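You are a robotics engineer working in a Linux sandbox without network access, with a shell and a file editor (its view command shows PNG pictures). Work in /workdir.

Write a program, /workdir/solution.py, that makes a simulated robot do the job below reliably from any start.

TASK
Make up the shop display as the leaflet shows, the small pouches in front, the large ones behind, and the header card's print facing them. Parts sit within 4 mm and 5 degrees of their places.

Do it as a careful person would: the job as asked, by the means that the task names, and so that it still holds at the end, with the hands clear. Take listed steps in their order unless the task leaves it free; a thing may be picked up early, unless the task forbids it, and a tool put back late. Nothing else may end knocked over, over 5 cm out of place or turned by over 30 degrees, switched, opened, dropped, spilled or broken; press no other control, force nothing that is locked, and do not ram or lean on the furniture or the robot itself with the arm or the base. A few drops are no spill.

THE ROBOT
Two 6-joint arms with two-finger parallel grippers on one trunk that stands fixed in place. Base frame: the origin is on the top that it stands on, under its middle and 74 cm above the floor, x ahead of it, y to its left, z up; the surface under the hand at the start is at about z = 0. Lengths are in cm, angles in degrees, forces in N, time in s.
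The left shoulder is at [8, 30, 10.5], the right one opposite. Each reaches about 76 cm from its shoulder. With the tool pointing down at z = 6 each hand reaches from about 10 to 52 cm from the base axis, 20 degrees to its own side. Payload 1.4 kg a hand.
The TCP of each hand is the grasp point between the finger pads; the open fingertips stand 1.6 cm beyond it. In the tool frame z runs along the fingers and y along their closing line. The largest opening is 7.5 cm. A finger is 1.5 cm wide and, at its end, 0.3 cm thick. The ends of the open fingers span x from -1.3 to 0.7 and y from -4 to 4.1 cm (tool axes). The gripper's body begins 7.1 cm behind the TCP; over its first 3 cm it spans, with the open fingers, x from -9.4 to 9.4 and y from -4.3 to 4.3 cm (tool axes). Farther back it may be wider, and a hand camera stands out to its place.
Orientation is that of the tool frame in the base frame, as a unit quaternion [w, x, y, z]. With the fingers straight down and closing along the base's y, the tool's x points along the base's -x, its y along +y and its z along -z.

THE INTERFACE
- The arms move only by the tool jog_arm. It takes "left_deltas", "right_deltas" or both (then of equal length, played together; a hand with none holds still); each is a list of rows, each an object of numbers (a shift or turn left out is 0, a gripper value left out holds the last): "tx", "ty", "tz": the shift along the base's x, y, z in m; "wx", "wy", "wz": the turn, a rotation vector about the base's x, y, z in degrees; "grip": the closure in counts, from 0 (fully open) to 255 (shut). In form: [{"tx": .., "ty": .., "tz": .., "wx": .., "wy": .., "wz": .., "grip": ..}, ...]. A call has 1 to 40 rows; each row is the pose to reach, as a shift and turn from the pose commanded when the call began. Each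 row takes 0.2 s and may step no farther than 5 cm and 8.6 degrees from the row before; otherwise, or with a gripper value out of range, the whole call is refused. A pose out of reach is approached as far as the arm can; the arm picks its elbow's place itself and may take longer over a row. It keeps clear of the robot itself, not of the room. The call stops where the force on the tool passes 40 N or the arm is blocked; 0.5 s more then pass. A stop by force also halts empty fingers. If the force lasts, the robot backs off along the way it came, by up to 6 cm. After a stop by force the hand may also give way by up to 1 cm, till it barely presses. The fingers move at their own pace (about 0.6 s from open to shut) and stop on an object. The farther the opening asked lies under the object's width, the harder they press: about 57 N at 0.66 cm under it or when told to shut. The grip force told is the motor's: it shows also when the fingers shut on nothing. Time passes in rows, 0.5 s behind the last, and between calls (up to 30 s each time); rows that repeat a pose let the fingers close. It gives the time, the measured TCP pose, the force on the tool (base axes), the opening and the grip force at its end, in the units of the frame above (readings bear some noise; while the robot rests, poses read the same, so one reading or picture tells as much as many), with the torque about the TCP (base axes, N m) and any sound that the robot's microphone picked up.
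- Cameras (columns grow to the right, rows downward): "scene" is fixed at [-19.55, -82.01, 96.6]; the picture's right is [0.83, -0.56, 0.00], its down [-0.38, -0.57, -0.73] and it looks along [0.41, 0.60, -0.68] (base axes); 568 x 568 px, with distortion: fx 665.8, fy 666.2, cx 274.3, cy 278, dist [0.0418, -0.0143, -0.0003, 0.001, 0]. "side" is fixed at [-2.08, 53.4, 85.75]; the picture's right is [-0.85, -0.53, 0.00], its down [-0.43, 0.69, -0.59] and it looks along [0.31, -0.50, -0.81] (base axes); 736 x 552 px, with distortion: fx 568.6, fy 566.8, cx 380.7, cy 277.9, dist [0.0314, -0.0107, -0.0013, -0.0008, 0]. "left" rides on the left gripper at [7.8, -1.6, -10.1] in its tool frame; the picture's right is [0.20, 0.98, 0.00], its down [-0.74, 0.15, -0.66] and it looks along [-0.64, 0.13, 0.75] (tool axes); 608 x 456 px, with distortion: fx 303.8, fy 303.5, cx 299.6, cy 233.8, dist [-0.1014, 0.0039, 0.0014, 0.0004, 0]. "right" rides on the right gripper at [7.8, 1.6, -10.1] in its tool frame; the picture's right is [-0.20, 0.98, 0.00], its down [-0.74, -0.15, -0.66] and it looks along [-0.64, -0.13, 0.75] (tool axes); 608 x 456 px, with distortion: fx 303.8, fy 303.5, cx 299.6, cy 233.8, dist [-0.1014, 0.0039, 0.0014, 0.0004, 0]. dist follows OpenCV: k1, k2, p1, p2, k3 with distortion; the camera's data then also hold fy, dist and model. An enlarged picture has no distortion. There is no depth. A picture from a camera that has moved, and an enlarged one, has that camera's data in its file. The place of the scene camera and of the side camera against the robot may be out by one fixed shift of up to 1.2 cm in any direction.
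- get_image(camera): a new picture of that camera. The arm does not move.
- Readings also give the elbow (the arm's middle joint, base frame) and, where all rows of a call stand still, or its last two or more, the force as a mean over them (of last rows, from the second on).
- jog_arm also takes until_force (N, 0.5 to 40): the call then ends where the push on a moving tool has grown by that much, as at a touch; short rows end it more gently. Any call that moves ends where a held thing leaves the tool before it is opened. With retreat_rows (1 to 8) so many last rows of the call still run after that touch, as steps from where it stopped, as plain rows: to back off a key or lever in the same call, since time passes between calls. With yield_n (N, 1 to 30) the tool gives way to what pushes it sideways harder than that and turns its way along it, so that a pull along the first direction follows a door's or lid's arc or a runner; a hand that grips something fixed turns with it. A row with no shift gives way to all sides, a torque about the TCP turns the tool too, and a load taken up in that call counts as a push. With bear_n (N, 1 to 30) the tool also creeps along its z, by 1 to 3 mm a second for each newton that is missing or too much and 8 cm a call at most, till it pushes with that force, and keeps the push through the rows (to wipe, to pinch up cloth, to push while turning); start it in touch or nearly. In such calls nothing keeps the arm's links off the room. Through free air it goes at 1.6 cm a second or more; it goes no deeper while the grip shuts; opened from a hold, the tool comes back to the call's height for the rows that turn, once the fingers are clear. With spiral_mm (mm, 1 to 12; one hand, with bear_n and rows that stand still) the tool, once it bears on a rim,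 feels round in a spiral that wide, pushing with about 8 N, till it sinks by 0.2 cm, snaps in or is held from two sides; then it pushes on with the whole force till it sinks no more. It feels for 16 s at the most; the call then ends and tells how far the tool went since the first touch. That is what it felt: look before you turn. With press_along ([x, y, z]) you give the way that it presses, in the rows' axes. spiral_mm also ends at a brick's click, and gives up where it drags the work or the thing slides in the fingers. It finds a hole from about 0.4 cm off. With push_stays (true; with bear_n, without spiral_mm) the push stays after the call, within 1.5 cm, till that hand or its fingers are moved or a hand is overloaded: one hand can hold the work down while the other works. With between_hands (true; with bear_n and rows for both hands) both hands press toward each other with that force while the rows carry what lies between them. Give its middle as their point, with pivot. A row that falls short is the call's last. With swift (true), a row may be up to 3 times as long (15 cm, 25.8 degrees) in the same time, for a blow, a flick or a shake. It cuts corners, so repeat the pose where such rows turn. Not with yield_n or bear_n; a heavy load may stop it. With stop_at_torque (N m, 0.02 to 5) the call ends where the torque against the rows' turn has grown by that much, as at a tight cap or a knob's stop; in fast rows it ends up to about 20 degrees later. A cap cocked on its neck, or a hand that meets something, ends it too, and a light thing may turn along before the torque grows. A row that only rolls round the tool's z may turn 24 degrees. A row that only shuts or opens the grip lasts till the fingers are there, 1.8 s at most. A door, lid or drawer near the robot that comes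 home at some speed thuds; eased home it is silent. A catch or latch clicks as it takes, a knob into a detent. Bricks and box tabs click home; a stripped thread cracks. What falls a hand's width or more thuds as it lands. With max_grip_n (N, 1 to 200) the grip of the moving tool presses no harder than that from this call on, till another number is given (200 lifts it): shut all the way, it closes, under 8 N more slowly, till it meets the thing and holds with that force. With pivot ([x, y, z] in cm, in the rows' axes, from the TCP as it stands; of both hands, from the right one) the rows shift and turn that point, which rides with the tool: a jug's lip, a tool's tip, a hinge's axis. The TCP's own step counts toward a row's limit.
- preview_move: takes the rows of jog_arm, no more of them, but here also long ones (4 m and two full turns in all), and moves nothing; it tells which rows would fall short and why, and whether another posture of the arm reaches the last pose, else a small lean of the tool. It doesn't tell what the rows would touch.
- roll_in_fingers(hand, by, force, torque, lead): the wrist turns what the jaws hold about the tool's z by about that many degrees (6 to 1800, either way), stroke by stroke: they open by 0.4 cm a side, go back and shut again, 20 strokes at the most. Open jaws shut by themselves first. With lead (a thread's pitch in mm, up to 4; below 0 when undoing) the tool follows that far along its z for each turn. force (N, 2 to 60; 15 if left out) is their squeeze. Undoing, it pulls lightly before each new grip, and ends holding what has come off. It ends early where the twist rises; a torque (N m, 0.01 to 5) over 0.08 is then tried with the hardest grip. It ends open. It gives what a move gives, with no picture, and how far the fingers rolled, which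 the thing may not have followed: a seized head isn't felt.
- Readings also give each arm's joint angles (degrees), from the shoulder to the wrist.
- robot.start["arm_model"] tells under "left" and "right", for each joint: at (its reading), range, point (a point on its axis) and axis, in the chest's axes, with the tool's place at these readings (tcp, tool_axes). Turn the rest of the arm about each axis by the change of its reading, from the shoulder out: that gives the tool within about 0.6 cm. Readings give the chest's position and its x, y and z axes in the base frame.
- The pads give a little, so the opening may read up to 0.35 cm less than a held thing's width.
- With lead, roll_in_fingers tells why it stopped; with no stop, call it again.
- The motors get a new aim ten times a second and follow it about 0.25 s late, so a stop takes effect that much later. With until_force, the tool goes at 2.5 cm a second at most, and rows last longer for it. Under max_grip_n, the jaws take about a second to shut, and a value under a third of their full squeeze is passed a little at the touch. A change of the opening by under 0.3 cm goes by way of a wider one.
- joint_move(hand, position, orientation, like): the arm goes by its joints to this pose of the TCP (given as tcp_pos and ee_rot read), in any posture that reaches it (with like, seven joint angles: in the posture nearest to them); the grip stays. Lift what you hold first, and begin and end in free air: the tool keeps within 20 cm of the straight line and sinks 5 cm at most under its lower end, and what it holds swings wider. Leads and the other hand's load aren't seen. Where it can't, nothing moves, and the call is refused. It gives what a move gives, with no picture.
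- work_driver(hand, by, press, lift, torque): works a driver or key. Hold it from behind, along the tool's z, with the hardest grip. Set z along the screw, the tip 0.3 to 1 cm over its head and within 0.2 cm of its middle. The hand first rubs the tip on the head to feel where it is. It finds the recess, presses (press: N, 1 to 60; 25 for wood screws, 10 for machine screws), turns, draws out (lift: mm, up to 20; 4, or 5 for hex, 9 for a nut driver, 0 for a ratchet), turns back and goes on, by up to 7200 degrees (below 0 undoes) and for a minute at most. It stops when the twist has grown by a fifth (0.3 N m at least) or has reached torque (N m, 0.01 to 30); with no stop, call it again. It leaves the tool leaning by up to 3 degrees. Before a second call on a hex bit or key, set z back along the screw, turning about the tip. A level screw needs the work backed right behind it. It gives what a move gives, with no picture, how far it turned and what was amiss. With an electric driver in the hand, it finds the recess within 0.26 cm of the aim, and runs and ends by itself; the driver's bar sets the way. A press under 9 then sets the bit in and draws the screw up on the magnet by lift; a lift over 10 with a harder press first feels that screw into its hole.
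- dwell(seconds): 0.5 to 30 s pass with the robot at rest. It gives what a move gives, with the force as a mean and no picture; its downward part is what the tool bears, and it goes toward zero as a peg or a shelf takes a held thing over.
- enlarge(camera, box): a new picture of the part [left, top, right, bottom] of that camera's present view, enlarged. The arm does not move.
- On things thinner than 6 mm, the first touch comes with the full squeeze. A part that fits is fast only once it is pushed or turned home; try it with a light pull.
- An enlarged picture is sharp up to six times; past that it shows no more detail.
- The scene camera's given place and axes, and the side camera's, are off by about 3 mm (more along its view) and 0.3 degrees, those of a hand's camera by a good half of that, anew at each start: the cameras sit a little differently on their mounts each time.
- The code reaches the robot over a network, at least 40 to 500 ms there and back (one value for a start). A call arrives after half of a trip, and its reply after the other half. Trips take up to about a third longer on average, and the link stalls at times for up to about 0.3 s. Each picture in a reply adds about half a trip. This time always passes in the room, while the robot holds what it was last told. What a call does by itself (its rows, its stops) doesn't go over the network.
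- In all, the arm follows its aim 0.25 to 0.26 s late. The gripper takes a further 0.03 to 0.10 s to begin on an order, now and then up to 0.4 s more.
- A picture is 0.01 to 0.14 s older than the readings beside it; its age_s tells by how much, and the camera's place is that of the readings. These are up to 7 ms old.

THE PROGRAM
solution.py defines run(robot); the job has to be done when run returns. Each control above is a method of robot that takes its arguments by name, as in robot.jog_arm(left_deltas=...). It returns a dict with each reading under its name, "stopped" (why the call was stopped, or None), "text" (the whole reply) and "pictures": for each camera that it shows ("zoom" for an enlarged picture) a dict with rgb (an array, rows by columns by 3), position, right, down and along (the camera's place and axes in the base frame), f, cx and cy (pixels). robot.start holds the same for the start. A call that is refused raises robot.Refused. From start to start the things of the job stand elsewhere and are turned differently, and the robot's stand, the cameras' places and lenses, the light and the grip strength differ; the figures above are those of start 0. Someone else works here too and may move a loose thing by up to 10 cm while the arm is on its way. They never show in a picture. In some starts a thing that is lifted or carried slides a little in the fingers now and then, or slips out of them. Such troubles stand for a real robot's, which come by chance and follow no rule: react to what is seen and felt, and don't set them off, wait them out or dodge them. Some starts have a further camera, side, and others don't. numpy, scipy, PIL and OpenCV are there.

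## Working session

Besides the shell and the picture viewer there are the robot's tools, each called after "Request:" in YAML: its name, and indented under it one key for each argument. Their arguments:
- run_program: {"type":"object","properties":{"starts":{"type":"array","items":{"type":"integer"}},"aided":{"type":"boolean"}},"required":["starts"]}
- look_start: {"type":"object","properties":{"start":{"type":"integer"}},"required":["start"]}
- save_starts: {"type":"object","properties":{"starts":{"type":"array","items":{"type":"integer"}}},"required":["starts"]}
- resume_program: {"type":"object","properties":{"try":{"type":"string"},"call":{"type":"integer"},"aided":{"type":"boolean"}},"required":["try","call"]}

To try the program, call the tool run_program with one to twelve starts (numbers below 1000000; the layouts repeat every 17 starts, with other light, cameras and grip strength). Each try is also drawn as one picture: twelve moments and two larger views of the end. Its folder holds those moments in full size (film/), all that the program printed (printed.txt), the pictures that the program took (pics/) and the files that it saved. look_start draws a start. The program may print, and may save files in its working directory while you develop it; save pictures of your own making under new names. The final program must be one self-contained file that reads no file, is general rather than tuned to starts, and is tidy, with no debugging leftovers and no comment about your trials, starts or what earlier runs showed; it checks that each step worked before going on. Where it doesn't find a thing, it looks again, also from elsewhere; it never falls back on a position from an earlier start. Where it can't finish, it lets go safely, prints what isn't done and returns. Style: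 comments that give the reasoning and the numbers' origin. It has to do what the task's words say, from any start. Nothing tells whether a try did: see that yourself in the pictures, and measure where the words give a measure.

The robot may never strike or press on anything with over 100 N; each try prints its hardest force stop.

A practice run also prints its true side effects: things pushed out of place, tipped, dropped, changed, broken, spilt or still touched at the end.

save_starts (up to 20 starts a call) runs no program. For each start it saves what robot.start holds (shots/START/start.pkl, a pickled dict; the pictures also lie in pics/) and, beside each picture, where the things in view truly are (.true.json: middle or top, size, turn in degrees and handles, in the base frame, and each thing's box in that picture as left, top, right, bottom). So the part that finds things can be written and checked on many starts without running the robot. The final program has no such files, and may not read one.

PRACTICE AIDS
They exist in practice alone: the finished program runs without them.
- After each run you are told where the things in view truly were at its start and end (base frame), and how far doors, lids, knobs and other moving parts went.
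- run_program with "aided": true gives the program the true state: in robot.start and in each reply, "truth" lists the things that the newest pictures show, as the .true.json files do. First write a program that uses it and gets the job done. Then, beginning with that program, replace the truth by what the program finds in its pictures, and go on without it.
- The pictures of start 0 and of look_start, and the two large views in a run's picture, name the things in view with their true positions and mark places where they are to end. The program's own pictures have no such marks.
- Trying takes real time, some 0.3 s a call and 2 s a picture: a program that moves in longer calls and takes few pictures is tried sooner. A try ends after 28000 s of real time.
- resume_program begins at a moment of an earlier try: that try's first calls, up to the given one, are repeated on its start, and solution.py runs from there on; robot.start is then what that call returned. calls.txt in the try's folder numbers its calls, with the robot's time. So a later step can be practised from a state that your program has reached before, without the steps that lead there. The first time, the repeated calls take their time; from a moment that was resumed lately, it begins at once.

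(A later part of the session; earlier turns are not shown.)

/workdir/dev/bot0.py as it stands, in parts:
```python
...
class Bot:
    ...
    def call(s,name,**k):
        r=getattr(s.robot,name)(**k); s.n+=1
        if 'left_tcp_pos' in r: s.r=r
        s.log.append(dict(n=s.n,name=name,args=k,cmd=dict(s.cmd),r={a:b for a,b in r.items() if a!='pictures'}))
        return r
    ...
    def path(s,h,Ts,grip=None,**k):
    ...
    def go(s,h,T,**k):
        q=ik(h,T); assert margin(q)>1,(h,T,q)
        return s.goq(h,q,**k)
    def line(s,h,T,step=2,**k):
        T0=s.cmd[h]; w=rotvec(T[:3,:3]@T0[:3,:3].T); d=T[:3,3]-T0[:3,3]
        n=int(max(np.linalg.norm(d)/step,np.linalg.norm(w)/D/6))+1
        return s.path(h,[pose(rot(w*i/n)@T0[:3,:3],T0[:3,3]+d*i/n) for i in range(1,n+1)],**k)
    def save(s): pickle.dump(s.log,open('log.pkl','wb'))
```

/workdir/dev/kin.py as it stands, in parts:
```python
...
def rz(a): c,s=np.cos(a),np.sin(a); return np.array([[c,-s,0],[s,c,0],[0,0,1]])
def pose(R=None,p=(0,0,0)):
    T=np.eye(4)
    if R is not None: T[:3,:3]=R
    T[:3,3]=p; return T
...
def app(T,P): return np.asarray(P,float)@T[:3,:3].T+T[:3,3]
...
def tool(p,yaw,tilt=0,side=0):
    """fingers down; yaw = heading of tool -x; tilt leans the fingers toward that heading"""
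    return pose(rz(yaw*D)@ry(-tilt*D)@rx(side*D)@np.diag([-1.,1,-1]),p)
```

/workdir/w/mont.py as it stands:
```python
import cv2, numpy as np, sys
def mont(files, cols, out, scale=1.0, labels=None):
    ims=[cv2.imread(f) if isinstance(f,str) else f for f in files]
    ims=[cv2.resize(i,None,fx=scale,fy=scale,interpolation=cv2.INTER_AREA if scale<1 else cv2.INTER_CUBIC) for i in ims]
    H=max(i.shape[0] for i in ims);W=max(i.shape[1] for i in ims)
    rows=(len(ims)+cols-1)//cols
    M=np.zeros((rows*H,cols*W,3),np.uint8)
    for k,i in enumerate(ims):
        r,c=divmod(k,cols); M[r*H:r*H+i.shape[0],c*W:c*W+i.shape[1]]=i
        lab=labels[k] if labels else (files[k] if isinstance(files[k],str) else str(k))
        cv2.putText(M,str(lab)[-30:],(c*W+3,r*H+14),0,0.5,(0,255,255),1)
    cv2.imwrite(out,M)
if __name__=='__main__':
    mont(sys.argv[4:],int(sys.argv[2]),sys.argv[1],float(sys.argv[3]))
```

Request:
run_program:
  starts: [16]
  aided: true

```text
start 16: the program ran to its end; ended at 58 s after 61 calls; force stops 0; side effects: none; picture: runs/005_start16/film.png
truly, at the start (base frame, cm): display tray middle [31.8, 12.4, 2.2], turned -166.0 degrees; short divider middle [27.3, 44.0, 2.7], turned -83.0 degrees; short divider middle [30.9, 44.4, 2.7], turned -83.0 degrees; short divider middle [34.4, 44.8, 2.7], turned -83.0 degrees; long divider middle [38.0, 45.2, 2.7], turned -83.0 degrees; long divider middle [41.6, 45.6, 2.7], turned -83.0 degrees; header card middle [45.5, 46.0, 9.1], turned -83.0 degrees; small blue pouch middle [17.0, -22.6, 3.6], turned -104.0 degrees; small orange pouch middle [33.1, -13.5, 3.6], turned -90.0 degrees; small red pouch middle [22.6, -6.9, 3.6], turned -133.0 degrees; small green pouch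 middle [12.4, -10.0, 3.6], turned -56.0 degrees; medium blue pouch middle [31.9, -26.7, 4.5], turned 148.0 degrees; medium orange pouch middle [32.3, -7.1, 4.5], turned -79.0 degrees; medium red pouch middle [48.9, -23.6, 4.5], turned -75.0 degrees; medium green pouch middle [41.3, -6.6, 4.5], turned -89.0 degrees; large blue pouch middle [39.3, -16.4, 5.4], turned -90.0 degrees
truly, at the end (base frame, cm): display tray middle [31.8, 12.4, 2.2], turned -166.0 degrees; short divider middle [27.3, 44.0, 2.7], turned -83.0 degrees; short divider middle [30.9, 44.4, 2.7], turned -83.0 degrees; short divider middle [34.4, 44.8, 2.7], turned -83.0 degrees; long divider middle [38.0, 45.2, 2.7], turned -83.0 degrees; long divider middle [41.6, 45.6, 2.7], turned -83.0 degrees; header card middle [45.5, 46.0, 9.1], turned -83.0 degrees; small blue pouch middle [17.0, -22.6, 3.6], turned -104.0 degrees; small orange pouch middle [33.1, -13.5, 3.6], turned -90.0 degrees; small red pouch middle [22.6, -6.9, 3.6], turned -133.0 degrees; small green pouch middle [12.4, -10.0, 3.6], turned -56.0 degrees; medium blue pouch middle [31.9, -26.7, 4.5], turned 148.0 degrees; medium orange pouch middle [32.3, -7.1, 4.5], turned -79.0 degrees; medium red pouch middle [48.9, -23.6, 4.5], turned -75.0 degrees; medium green pouch middle [41.3, -6.6, 4.5], turned -89.0 degrees; large blue pouch middle [39.3, -16.4, 5.4], turned -90.0 degrees
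5] p [ 0.    0.23 -0.1 ] F [0.0, -0.3, 0.0]
1 0.35 36.0 err [ 0.07  0.01  0.16 -0.02 -0.04  0.03] p [-0.04  0.37 -0.1 ] F [0.1, -0.1, -0.4]
1 0.40 36.9 err [-0.04 -0.    0.17 -0.02  0.03 -0.06] p [-0.03  0.37 -0.1 ] F [0.0, -0.3, 0.1]
1 0.35 37.8 err [ 0.04  0.02  0.15 -0.02 -0.02  0.01] p [-0.03  0.36 -0.1 ] F [0.2, 0.0, 0.1]
1 0.30 38.6 err [-0.15 -0.01  0.21 -0.06  0.02  0.06] p [-0.01  0.22 -0.11] F [1.5, 0.9, 0.8]
1 0.25 39.5 err [-0.08  0.01  0.13  0.01 -0.02  0.12] p [-0.02  0.2  -0.08] F [3.4, 2.1, 3.6]
1 0.20 40.4 err [ 0.02  0.04  0.1   0.   -0.08  0.2 ] p [-0.02  0.2  -0.08] F [1.6, 1.3, 1.2]
1 0.15 41.2 err [ 0.07  0.1   0.05 -0.01 -0.11  0.25] p [ 0.    0.18 -0.08] F [-0.4, 0.9, 0.3]
1 0.10 42.1 err [ 0.18  0.13  0.02 -0.02 -0.17  0.33] p [ 0.    0.18 -0.08] F [-0.4, 0.9, 0.4]
1 0.05 43.0 err [ 0.22  0.26 -0.08 -0.03 -0.33  0.44] p [ 0.06  0.13 -0.08] F [-0.5, 0.8, -0.4]
1 0.00 43.8 err [ 0.32  0.29 -0.11 -0.03 -0.39  0.52] p [ 0.06  0.13 -0.08] F [0.5, -0.1, 0.1]
2 0.05 44.7 err [ 0.33  0.24  0.02 -0.12 -0.39  0.53] p [ 0.05  0.13 -0.07] F [0.4, 0.5, 0.5]
2 0.10 45.6 err [ 0.31  0.11  0.27 -0.24 -0.39  0.52] p [ 0.01  0.11 -0.08] F [0.1, 0.7, -1.0]
2 0.15 46.4 err [ 0.31  0.08  0.42 -0.35 -0.39  0.52] p [ 0.01  0.11 -0.08] F [-0.5, 0.4, -0.5]
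2 0.20 47.3 err [ 0.27 -0.05  0.45 -0.26 -0.36  0.48] p [-0.05  0.07  0.  ] F [-0.8, 0.0, -1.2]
2 0.25 48.2 err [ 0.27 -0.08  0.6  -0.37 -0.36  0.48] p [-0.05  0.07  0.  ] F [-1.2, 0.0, -0.9]
2 0.30 49.0 err [ 0.18  0.05  0.19 -0.21 -0.22  0.44] p [0.02 0.08 0.2 ] F [-1.6, 0.2, -0.9]
2 0.35 49.9 err [ 0.19 -0.02  0.2  -0.15 -0.22  0.44] p [-0.02  0.07  0.27] F [-0.5, -0.1, -1.3]
2 0.40 50.8 err [ 0.19 -0.05  0.32 -0.24 -0.22  0.44] p [-0.02  0.07  0.28] F [-0.9, 0.1, -1.5]
2 0.35 51.6 err [ 0.19 -0.02  0.17 -0.13 -0.22  0.44] p [-0.02  0.07  0.28] F [-0.1, -0.4, -1.2]
2 0.30 52.5 err [ 0.13  0.05 -0.03  0.   -0.19  0.4 ] p [0.   0.05 0.29] F [-1.2, 0.1, -2.5]
2 0.25 53.4 err [ 0.21  0.1  -0.2   0.14 -0.34  0.42] p [0.   0.05 0.29] F [-1.4, 1.4, -2.0]
2 0.20 54.2 err [ 0.26  0.13 -0.34  0.25 -0.37  0.46] p [-0.01  0.07  0.29] F [-0.3, 0.3, 1.4]
2 0.15 55.1 err [ 0.2   0.1  -0.37  0.17 -0.34  0.39] p [0.03 0.05 0.29] F [0.7, 0.7, 0.7]
2 0.10 56.0 err [ 0.19  0.26 -0.69  0.47 -0.33  0.41] p [0.03 0.05 0.29] F [0.5, 0.0, 0.4]
2 0.05 56.8 err [ 0.1   0.17 -0.2   0.18 -0.27  0.34] p [0.01 0.01 0.05] F [1.8, 1.9, 3.5]
2 0.00 57.7 err [ 0.21  0.19 -0.16  0.13 -0.44  0.4 ] p [ 0.02  0.03 -0.03] F [1.4, 1.1, 2.1]
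```

```bash
cd /workdir; cat runs/005*/printed.txt | cut -c1-110
```

```text
up 2.8 err [-0.37  0.01 -0.31  0.27  0.39  0.2 ] p [ 0.   -0.08  0.13] F [1.9, 0.0, 0.3]
dwell 3.9 err [-0.39  0.01 -0.3   0.27  0.4   0.18] p [ 0.   -0.09  0.13] F [1.3, -0.2, 1.3]
dwell 5.1 err [-0.37  0.01 -0.28  0.25  0.39  0.2 ] p [ 0.   -0.08  0.12] F [0.9, -0.1, 0.8]
dwell 6.3 err [-0.37  0.01 -0.28  0.25  0.39  0.2 ] p [ 0.   -0.08  0.12] F [1.6, -0.7, 0.5]
dwell 7.5 err [-0.36 -0.01 -0.26  0.25  0.38  0.2 ] p [-0.01 -0.08  0.12] F [0.8, -0.3, 0.1]
zero 8.4 err [-0.37 -0.01 -0.24  0.24  0.42  0.09] p [-0.01 -0.08  0.11] F [1.5, -0.4, 0.0]
zero 9.2 err [-0.37 -0.01 -0.24  0.24  0.42  0.09] p [-0.01 -0.08  0.11] F [0.4, -0.3, 1.8]
zero 10.1 err [-0.37 -0.01 -0.24  0.24  0.42  0.09] p [-0.01 -0.08  0.11] F [0.5, -1.1, 1.8]
zero 11.0 err [-0.37 -0.01 -0.24  0.24  0.42  0.09] p [-0.01 -0.08  0.11] F [0.9, -0.2, 0.1]
zero5 12.6 err [-0.35  0.07 -0.33  0.35  0.43  0.11] p [-0.02 -0.07  0.1 ] F [0.7, 0.7, 1.4]
zero5 14.3 err [-0.35  0.07 -0.33  0.35  0.43  0.11] p [-0.02 -0.07  0.1 ] F [1.1, 0.6, 1.1]
zero5 16.0 err [-0.35  0.07 -0.33  0.35  0.43  0.11] p [-0.02 -0.07  0.1 ] F [0.6, -0.4, 0.8]
0 0.05 16.8 err [-0.31 -0.04 -0.22  0.35  0.41  0.14] p [-0.02 -0.07  0.09] F [1.5, 0.2, 1.4]
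0 0.10 17.7 err [-0.27 -0.11 -0.19  0.38  0.38  0.18] p [-0.01 -0.06  0.1 ] F [0.1, 0.0, -0.4]
0 0.15 18.5 err [-0.34 -0.12 -0.1   0.32  0.42  0.12] p [ 0.05 -0.09  0.07] F [-0.4, -0.6, -0.3]
0 0.20 19.5 err [-0.11 -0.14 -0.01  0.28  0.11  0.13] p [ 0.08 -0.06  0.03] F [3.0, -0.6, 3.4]
0 0.25 20.4 err [-0.   -0.21  0.04  0.3  -0.1   0.29] p [ 0.09 -0.06  0.03] F [0.1, 0.7, 3.0]
0 0.30 21.2 err [ 0.11 -0.22  0.    0.46 -0.11  0.28] p [ 0.07 -0.02  0.03] F [-0.5, -0.3, 0.5]
0 0.35 22.1 err [ 0.14 -0.27  0.21  0.32 -0.09  0.19] p [ 0.11 -0.01 -0.04] F [-0.6, -0.8, -1.4]
0 0.40 23.0 err [ 0.15 -0.2   0.25  0.19 -0.17  0.42] p [ 0.21  0.01 -0.08] F [-0.1, -0.7, -0.6]
0 0.35 23.9 err [ 0.12 -0.1   0.17  0.17 -0.15  0.39] p [ 0.21  0.01 -0.08] F [-0.4, -0.8, -0.6]
0 0.30 24.7 err [ 0.06 -0.01  0.09  0.15 -0.12  0.35] p [ 0.21  0.   -0.08] F [-0.5, -0.4, -0.7]
0 0.25 25.6 err [ 0.06  0.08  0.02  0.14 -0.12  0.34] p [ 0.2   0.01 -0.08] F [0.7, -0.4, -0.2]
0 0.20 26.5 err [ 0.02  0.2  -0.08  0.12 -0.09  0.31] p [ 0.21  0.01 -0.08] F [1.0, -0.3, 0.0]
0 0.15 27.3 err [-0.02  0.3  -0.16  0.1  -0.07  0.28] p [ 0.21  0.01 -0.08] F [0.8, -0.3, 0.3]
0 0.10 28.2 err [ 0.12  0.4  -0.29  0.16 -0.23  0.26] p [ 0.18  0.05 -0.06] F [0.6, -0.5, -0.1]
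0 0.05 29.1 err [ 0.01  0.22 -0.27  0.08 -0.09  0.19] p [0.13 0.02 0.03] F [1.0, 0.3, 0.8]
0 -0.00 29.9 err [-0.03  0.27 -0.28  0.05 -0.06  0.15] p [0.11 0.01 0.02] F [0.8, -0.1, 1.2]
1 0.05 30.8 err [-0.04  0.21  0.   -0.07 -0.01  0.04] p [ 0.07  0.05 -0.1 ] F [1.4, 0.3, 1.8]
1 0.10 31.7 err [-0.05  0.17  0.01 -0.03 -0.    0.04] p [ 0.05  0.09 -0.09] F [2.0, -1.0, 0.6]
1 0.15 32.5 err [-0.07  0.13  0.11 -0.09  0.04 -0.09] p [ 0.04  0.13 -0.12] F [2.8, 0.5, 3.3]
1 0.20 33.4 err [ 0.07  0.09  0.12 -0.06 -0.03  0.02] p [ 0.    0.23 -0.11] F [0.1, -0.4, -1.1]
1 0.25 34.3 err [-0.04  0.06  0.12 -0.03  0.03 -0.06] p [ 0.    0.23 -0.1 ] F [0.4, -1.7, -0.4]
1 0.30 35.1 err [-0.14  0.03  0.15 -0.02  0.09 -0.15] p [ 0.    0.23 -0.1 ] F [0.0, -0.3, 0.0]
1 0.35 36.0 err [ 0.07  0.01  0.16 -0.02 -0.04  0.03] p [-0.04  0.37 -0.1 ] F [0.1, -0.1, -0.4]
1 0.40 36.9 err [-0.04 -0.    0.17 -0.02  0.03 -0.06] p [-0.03  0.37 -0.1 ] F [0.0, -0.3, 0.1]
1 0.35 37.8 err [ 0.04  0.02  0.15 -0.02 -0.02  0.01] p [-0.03  0.36 -0.1 ] F [0.2, 0.0, 0.1]
1 0.30 38.6 err [-0.15 -0.01  0.21 -0.06  0.02  0.06] p [-0.01  0.22 -0.11] F [1.5, 0.9, 0.8]
1 0.25 39.5 err [-0.08  0.01  0.13  0.01 -0.02  0.12] p [-0.02  0.2  -0.08] F [3.4, 2.1, 3.6]
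1 0.20 40.4 err [ 0.02  0.04  0.1   0.   -0.08  0.2 ] p [-0.02  0.2  -0.08] F [1.6, 1.3, 1.2]
1 0.15 41.2 err [ 0.07  0.1   0.05 -0.01 -0.11  0.25] p [ 0.    0.18 -0.08] F [-0.4, 0.9, 0.3]
1 0.10 42.1 err [ 0.18  0.13  0.02 -0.02 -0.17  0.33] p [ 0.    0.18 -0.08] F [-0.4, 0.9, 0.4]
1 0.05 43.0 err [ 0.22  0.26 -0.08 -0.03 -0.33  0.44] p [ 0.06  0.13 -0.08] F [-0.5, 0.8, -0.4]
1 0.00 43.8 err [ 0.32  0.29 -0.11 -0.03 -0.39  0.52] p [ 0.06  0.13 -0.08] F [0.5, -0.1, 0.1]
2 0.05 44.7 err [ 0.33  0.24  0.02 -0.12 -0.39  0.53] p [ 0.05  0.13 -0.07] F [0.4, 0.5, 0.5]
2 0.10 45.6 err [ 0.31  0.11  0.27 -0.24 -0.39  0.52] p [ 0.01  0.11 -0.08] F [0.1, 0.7, -1.0]
2 0.15 46.4 err [ 0.31  0.08  0.42 -0.35 -0.39  0.52] p [ 0.01  0.11 -0.08] F [-0.5, 0.4, -0.5]
2 0.20 47.3 err [ 0.27 -0.05  0.45 -0.26 -0.36  0.48] p [-0.05  0.07  0.  ] F [-0.8, 0.0, -1.2]
2 0.25 48.2 err [ 0.27 -0.08  0.6  -0.37 -0.36  0.48] p [-0.05  0.07  0.  ] F [-1.2, 0.0, -0.9]
2 0.30 49.0 err [ 0.18  0.05  0.19 -0.21 -0.22  0.44] p [0.02 0.08 0.2 ] F [-1.6, 0.2, -0.9]
2 0.35 49.9 err [ 0.19 -0.02  0.2  -0.15 -0.22  0.44] p [-0.02  0.07  0.27] F [-0.5, -0.1, -1.3]
2 0.40 50.8 err [ 0.19 -0.05  0.32 -0.24 -0.22  0.44] p [-0.02  0.07  0.28] F [-0.9, 0.1, -1.5]
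2 0.35 51.6 err [ 0.19 -0.02  0.17 -0.13 -0.22  0.44] p [-0.02  0.07  0.28] F [-0.1, -0.4, -1.2]
2 0.30 52.5 err [ 0.13  0.05 -0.03  0.   -0.19  0.4 ] p [0.   0.05 0.29] F [-1.2, 0.1, -2.5]
2 0.25 53.4 err [ 0.21  0.1  -0.2   0.14 -0.34  0.42] p [0.   0.05 0.29] F [-1.4, 1.4, -2.0]
2 0.20 54.2 err [ 0.26  0.13 -0.34  0.25 -0.37  0.46] p [-0.01  0.07  0.29] F [-0.3, 0.3, 1.4]
2 0.15 55.1 err [ 0.2   0.1  -0.37  0.17 -0.34  0.39] p [0.03 0.05 0.29] F [0.7, 0.7, 0.7]
2 0.10 56.0 err [ 0.19  0.26 -0.69  0.47 -0.33  0.41] p [0.03 0.05 0.29] F [0.5, 0.0, 0.4]
2 0.05 56.8 err [ 0.1   0.17 -0.2   0.18 -0.27  0.34] p [0.01 0.01 0.05] F [1.8, 1.9, 3.5]
2 0.00 57.7 err [ 0.21  0.19 -0.16  0.13 -0.44  0.4 ] p [ 0.02  0.03 -0.03] F [1.4, 1.1, 2.1]
```

```bash
cd /workdir; cat > solution.py <<'E'
import sys,os
sys.path.insert(0,'/workdir/dev')
from bot0 import *
def proj(p,P):
    d=np.array(P)-p['position']; x,y,z=d@p['right'],d@p['down'],d@p['along']
    u,v=x/z,y/z; r2=u*u+v*v; k=p['dist']; s=1+k[0]*r2+k[1]*r2*r2
    return p['f']*u*s+p['cx'],p['f']*v*s+p['cy']
def run(robot):
    b=Bot(robot)
    def shot(h,zooms=()):
        b.call('dwell',seconds=0.5)
        p=b.call('get_image',camera=h)['pictures'][h]
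        for P,w in zooms:
            u,v=proj(p,P); u=np.clip(u,w,608-w); v=np.clip(v,w*.75,456-w*.75)
            b.call('enlarge',camera=h,box=[int(u-w),int(v-w*.75),int(u+w),int(v+w*.75)])
    Tt=pose(rz(-166*D),[31.8,12.4,0]); t=lambda *P: app(Tt,P)
    h='left'
    b.line(h,tool([24,49,15],0,5))
    b.go(h,tool([26,45,15],8,3)); shot(h,[([31,44,3],130),([38,45,3],100)])
    b.go(h,tool([28,34,13],70,0)); shot(h,[([38,40,3],100),([30,40,3],100)])
    b.go(h,tool([28,14,14],14,0)); shot(h,[(t(-12.5,0,3),100),(t(-12.5,2.7,3),60),(t(-12.5,-9,3),60)])
    b.go(h,tool([34,12,8],14,0)); shot(h,[(t(-12.5,0,3),100),(t(-12.5,2.7,3),60),(t(-12.5,-3.5,3),60)])
    b.go(h,tool([37,12,8],-30,0)); shot(h,[(t(-12.5,2.7,3),70),(t(-12.5,9,3),70)])
    b.go(h,tool([32,12,14],-76,0)); shot(h,[(t(-12.5,9,3),70),(t(12.5,9,3),70)])
    b.go(h,tool([40,7,9],-76,0)); shot(h,[(t(-12.5,2.7,3),70),(t(-12.5,9,3),70)])
    b.go(h,tool([32,12,14],-130,0)); shot(h,[(t(12.5,2.7,3),70),(t(12.5,9,3),70)])
    b.go(h,tool([24,26,15],-20,0))
    h='right'
    b.go(h,tool([28,-24,16],20,5)); shot(h,[([33.1,-13.5,5],70),([39.3,-16.4,7],70)])
    b.go(h,tool([22,-19,16],70,5)); shot(h,[([22.6,-6.9,5],70)])
    b.go(h,tool([24,-17,14],60,50)); shot(h,[([32.3,-7.1,5],70)])
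    for c in ('scene','side'): b.call('get_image',camera=c)
    b.save()
E
```

```text
(no output)
```

Request:
run_program:
  starts: [16]
  aided: true

```text
start 16: the program ran to its end; ended at 46 s after 59 calls; force stops 0; side effects: none; picture: runs/006_start16/film.png
truly, at the start (base frame, cm): display tray middle [31.8, 12.4, 2.2], turned -166.0 degrees; short divider middle [27.3, 44.0, 2.7], turned -83.0 degrees; short divider middle [30.9, 44.4, 2.7], turned -83.0 degrees; short divider middle [34.4, 44.8, 2.7], turned -83.0 degrees; long divider middle [38.0, 45.2, 2.7], turned -83.0 degrees; long divider middle [41.6, 45.6, 2.7], turned -83.0 degrees; header card middle [45.5, 46.0, 9.1], turned -83.0 degrees; small blue pouch middle [17.0, -22.6, 3.6], turned -104.0 degrees; small orange pouch middle [33.1, -13.5, 3.6], turned -90.0 degrees; small red pouch middle [22.6, -6.9, 3.6], turned -133.0 degrees; small green pouch middle [12.4, -10.0, 3.6], turned -56.0 degrees; medium blue pouch middle [31.9, -26.7, 4.5], turned 148.0 degrees; medium orange pouch middle [32.3, -7.1, 4.5], turned -79.0 degrees; medium red pouch middle [48.9, -23.6, 4.5], turned -75.0 degrees; medium green pouch middle [41.3, -6.6, 4.5], turned -89.0 degrees; large blue pouch middle [39.3, -16.4, 5.4], turned -90.0 degrees
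truly, at the end (base frame, cm): display tray middle [31.8, 12.4, 2.2], turned -166.0 degrees; short divider middle [27.3, 44.0, 2.7], turned -83.0 degrees; short divider middle [30.9, 44.4, 2.7], turned -83.0 degrees; short divider middle [34.4, 44.8, 2.7], turned -83.0 degrees; long divider middle [38.0, 45.2, 2.7], turned -83.0 degrees; long divider middle [41.6, 45.6, 2.7], turned -83.0 degrees; header card middle [45.5, 46.0, 9.1], turned -83.0 degrees; small blue pouch middle [17.0, -22.6, 3.6], turned -104.0 degrees; small orange pouch middle [33.1, -13.5, 3.6], turned -90.0 degrees; small red pouch middle [22.6, -6.9, 3.6], turned -133.0 degrees; small green pouch middle [12.4, -10.0, 3.6], turned -56.0 degrees; medium blue pouch middle [31.9, -26.7, 4.5], turned 148.0 degrees; medium orange pouch middle [32.3, -7.1, 4.5], turned -79.0 degrees; medium red pouch middle [48.9, -23.6, 4.5], turned -75.0 degrees; medium green pouch middle [41.3, -6.6, 4.5], turned -89.0 degrees; large blue pouch middle [39.3, -16.4, 5.4], turned -90.0 degrees
```

```bash
cd /workdir; P=$(ls -d runs/006*)/pics; ls $P/*.png | xargs -n1 basename | tr '\n' ' '; python w/mont.py w/a.png 3 0.9 $(ls $P/0*_left.png $P/0*_right.png | grep -v 000)
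```

```text
000_left.png 000_right.png 000_scene.png 000_side.png 004_left.png 005_zoom.png 006_zoom.png 010_left.png 011_zoom.png 012_zoom.png 016_left.png 017_zoom.png 018_zoom.png 019_zoom.png 022_left.png 023_zoom.png 024_zoom.png 025_zoom.png 029_left.png 030_zoom.png 031_zoom.png 034_left.png 036_zoom.png 037_zoom.png 040_left.png 041_zoom.png 042_zoom.png 046_left.png 047_zoom.png 048_zoom.png 053_right.png 054_zoom.png 055_zoom.png 059_right.png 060_zoom.png 063_right.png 065_zoom.png 066_scene.png 067_side.png 
```

View /workdir/w/a.png

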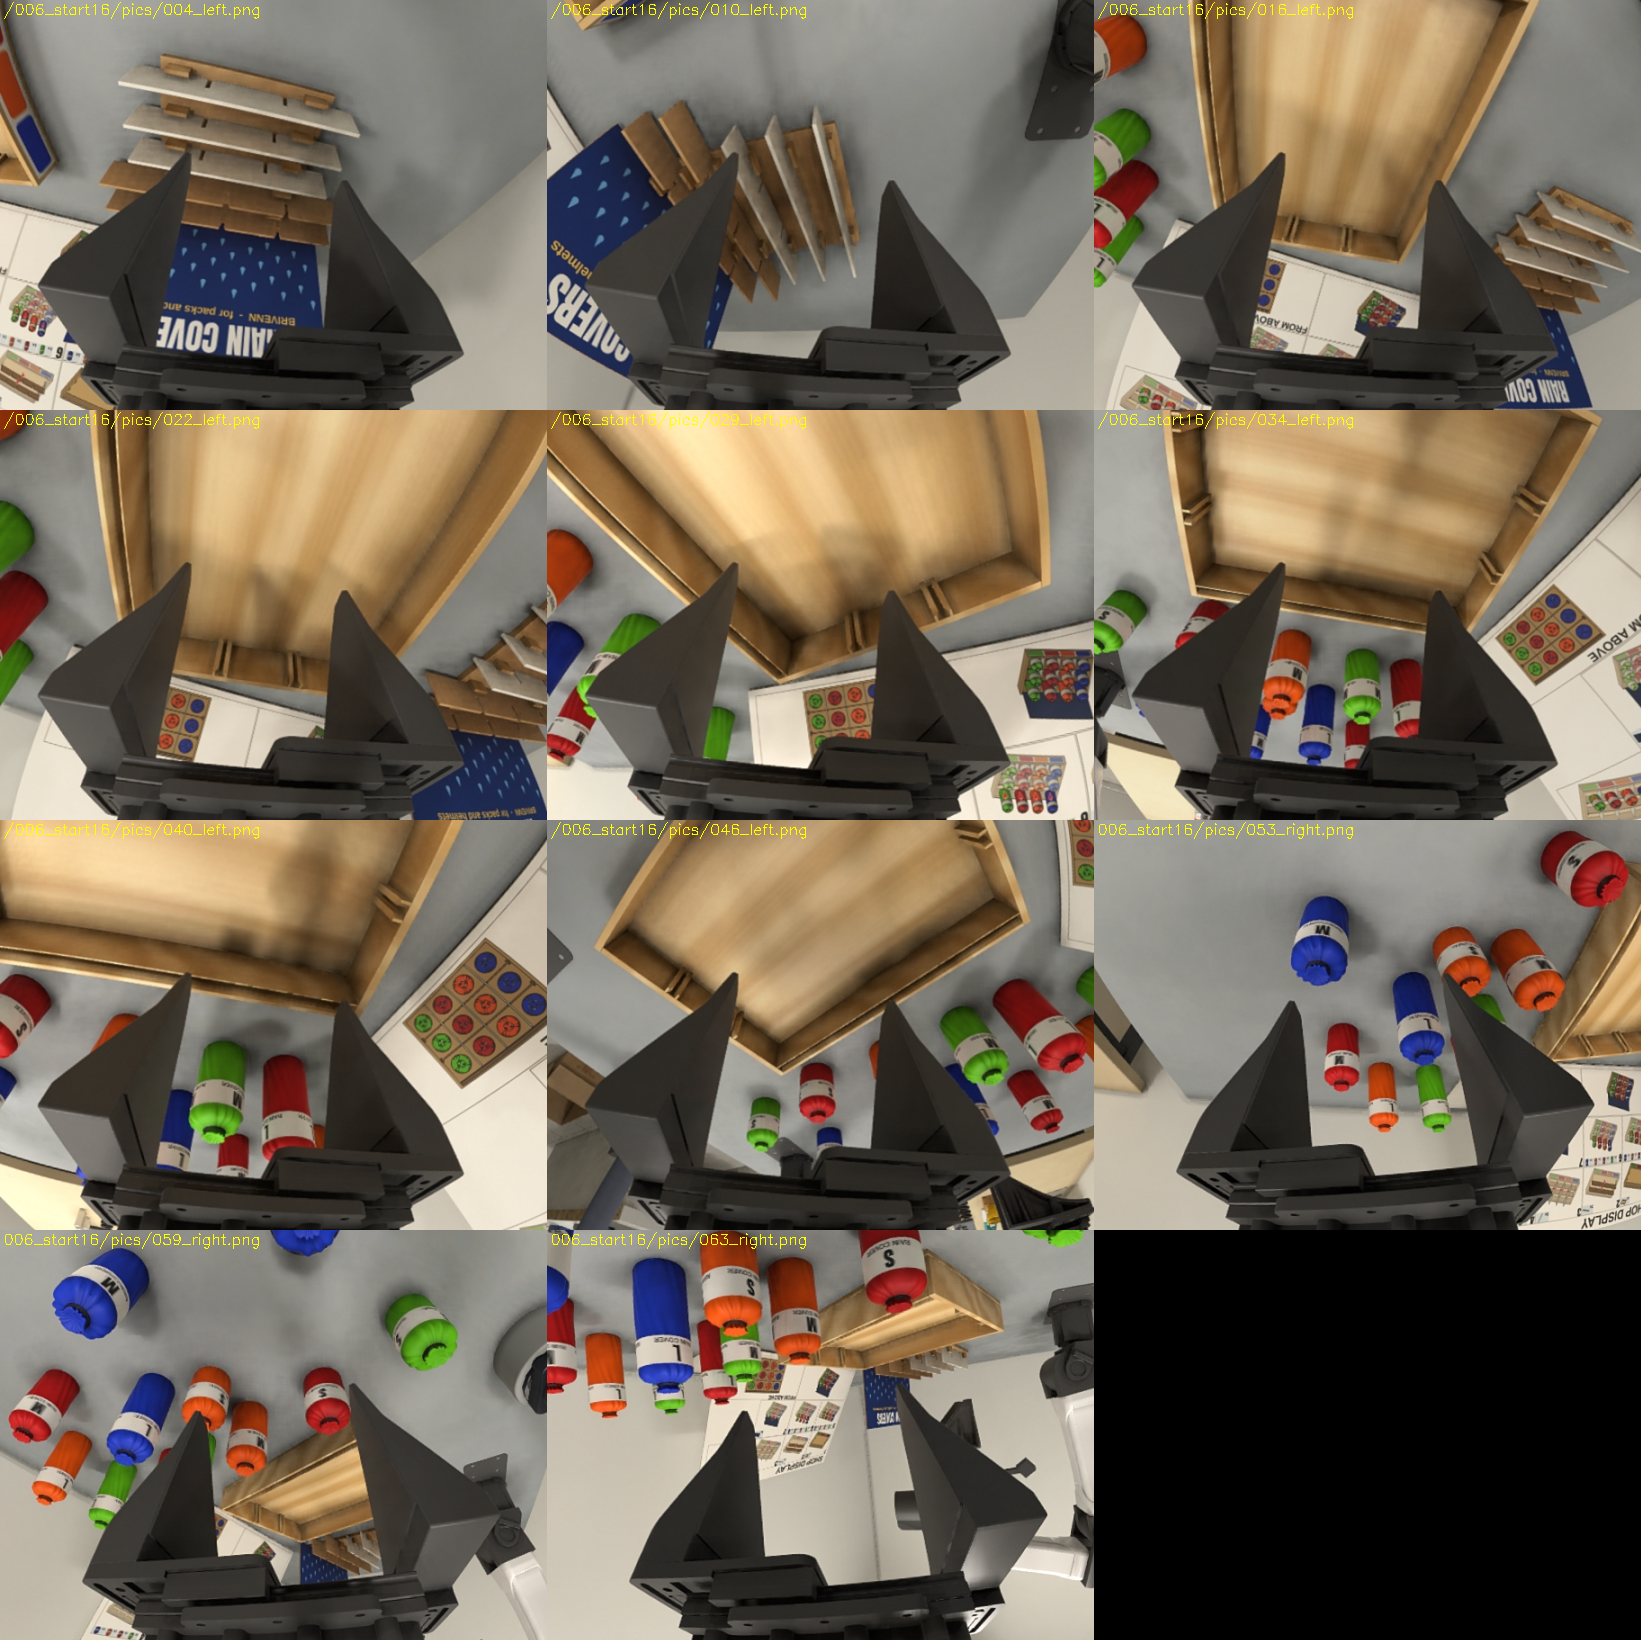

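```bash
cd /workdir; P=$(ls -d runs/006*)/pics; python w/mont.py w/a.png 3 1 $P/0{05,06,11,23,24,25,30,41,42}_zoom.png; cat $P/024_zoom.json
```

```text
{"position": [26.65, 8.46, 18.45], "right": [-0.4338, 0.901, 0.0037], "down": [0.6829, 0.3261, 0.6537], "along": [0.5878, 0.2862, -0.7567], "f": 1498.2, "cx": 559.7, "cy": -0.7, "age_s": 0.035}
```

View /workdir/w/a.png

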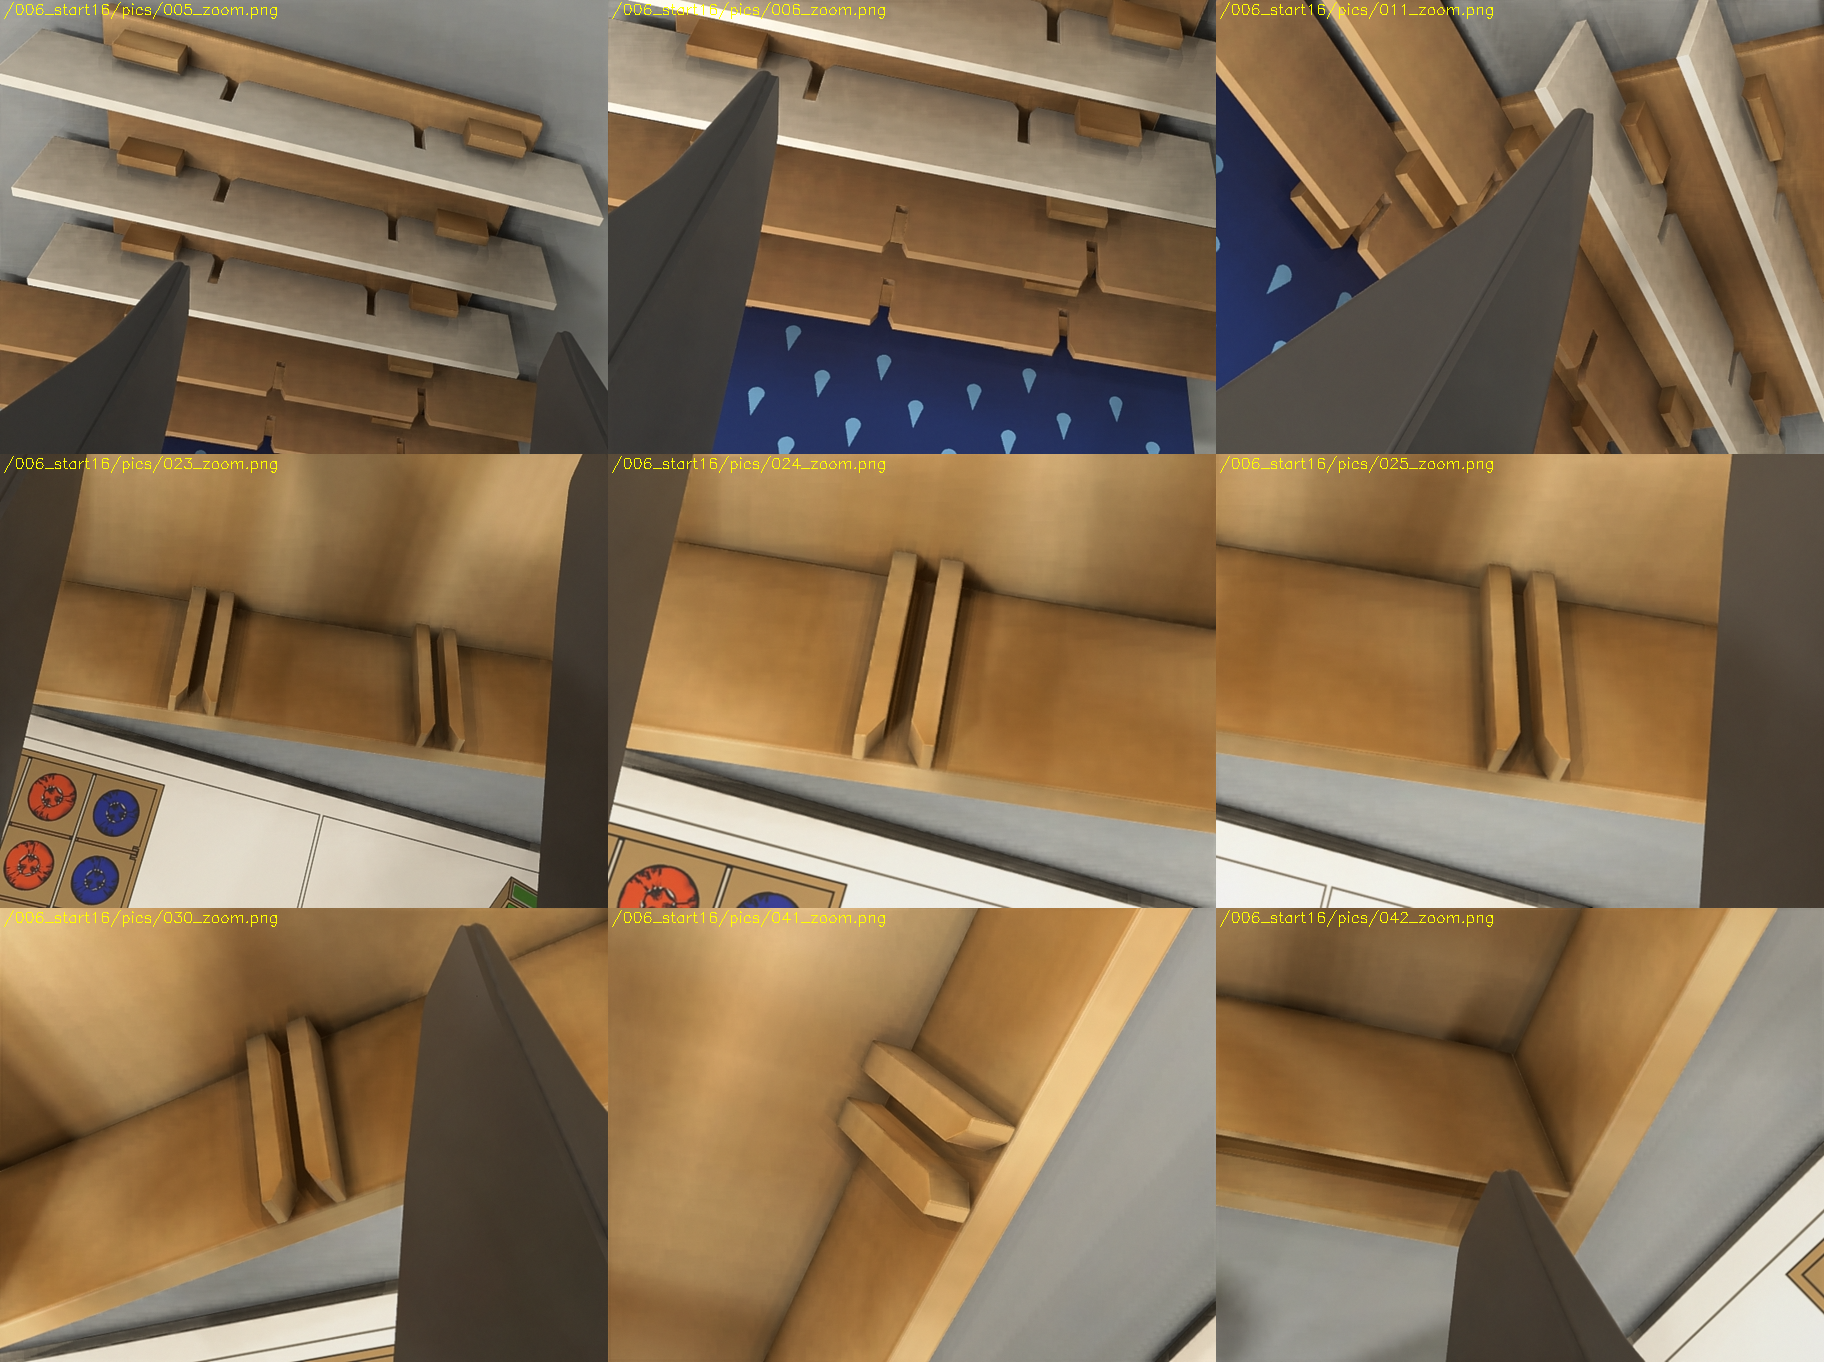

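```bash
cd /workdir
cat > dev/vis.py <<'E'
from kin import *
# ---- pictures
class View:
    def __init__(s,pic,T=None):
        s.rgb=pic['rgb']; s.h,s.w=s.rgb.shape[:2]
        s.f=np.array([pic['f'],pic.get('fy',pic['f'])]); s.c=np.array([pic['cx'],pic['cy']],float)
        s.dist=np.array(pic.get('dist',np.zeros(5)),float)
        R=np.array([pic['right'],pic['down'],pic['along']],float).T
        u,_,vt=np.linalg.svd(R)
        s.T=pose(u@vt,pic['position']) if T is None else T
        s.img=cv2.GaussianBlur(s.rgb.astype(np.float32),(0,0),0.7)
    def project(s,P):
        Q=(P-s.T[:3,3])@s.T[:3,:3]; z=Q[...,2]; zz=np.maximum(z,0.5)
        x,y=Q[...,0]/zz,Q[...,1]/zz
        if s.dist.any():
            k1,k2,p1,p2,_=s.dist; r2=np.minimum(x*x+y*y,2.5); g=1+k1*r2+k2*r2*r2
            x,y=x*g+2*p1*x*y+p2*(r2+2*x*x),y*g+p1*(r2+2*y*y)+2*p2*x*y
        return np.stack([x,y],-1)*s.f+s.c,z
    def rays(s,uv):
        xy=(np.asarray(uv,float)-s.c)/s.f
        if s.dist.any():
            xy=cv2.undistortPointsIter(xy.reshape(-1,1,2),np.eye(3),s.dist,None,None,(3,30,1e-6)).reshape(xy.shape)
        v=np.concatenate([xy,np.ones(xy.shape[:-1]+(1,))],-1)@s.T[:3,:3].T
        return v/np.linalg.norm(v,axis=-1,keepdims=True)
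    def inside(s,uv,m=2):
        return (uv[...,0]>m)&(uv[...,0]<s.w-1-m)&(uv[...,1]>m)&(uv[...,1]<s.h-1-m)
def load(f):
    import json
    p=json.load(open(f.replace('.png','.json'))); p['rgb']=cv2.imread(f)[...,::-1].copy(); return p
E
python - <<'E'
import sys; sys.path.insert(0,'dev')
from vis import *
import glob
P=glob.glob('runs/006*')[0]+'/pics/'
from w.mont import mont
ims=[cv2.imread(P+n) for n in ('034_left.png','036_zoom.png','037_zoom.png','054_zoom.png','055_zoom.png','065_zoom.png')]
mont(ims,3,'w/a.png')
E
```

```text
(no output)
```

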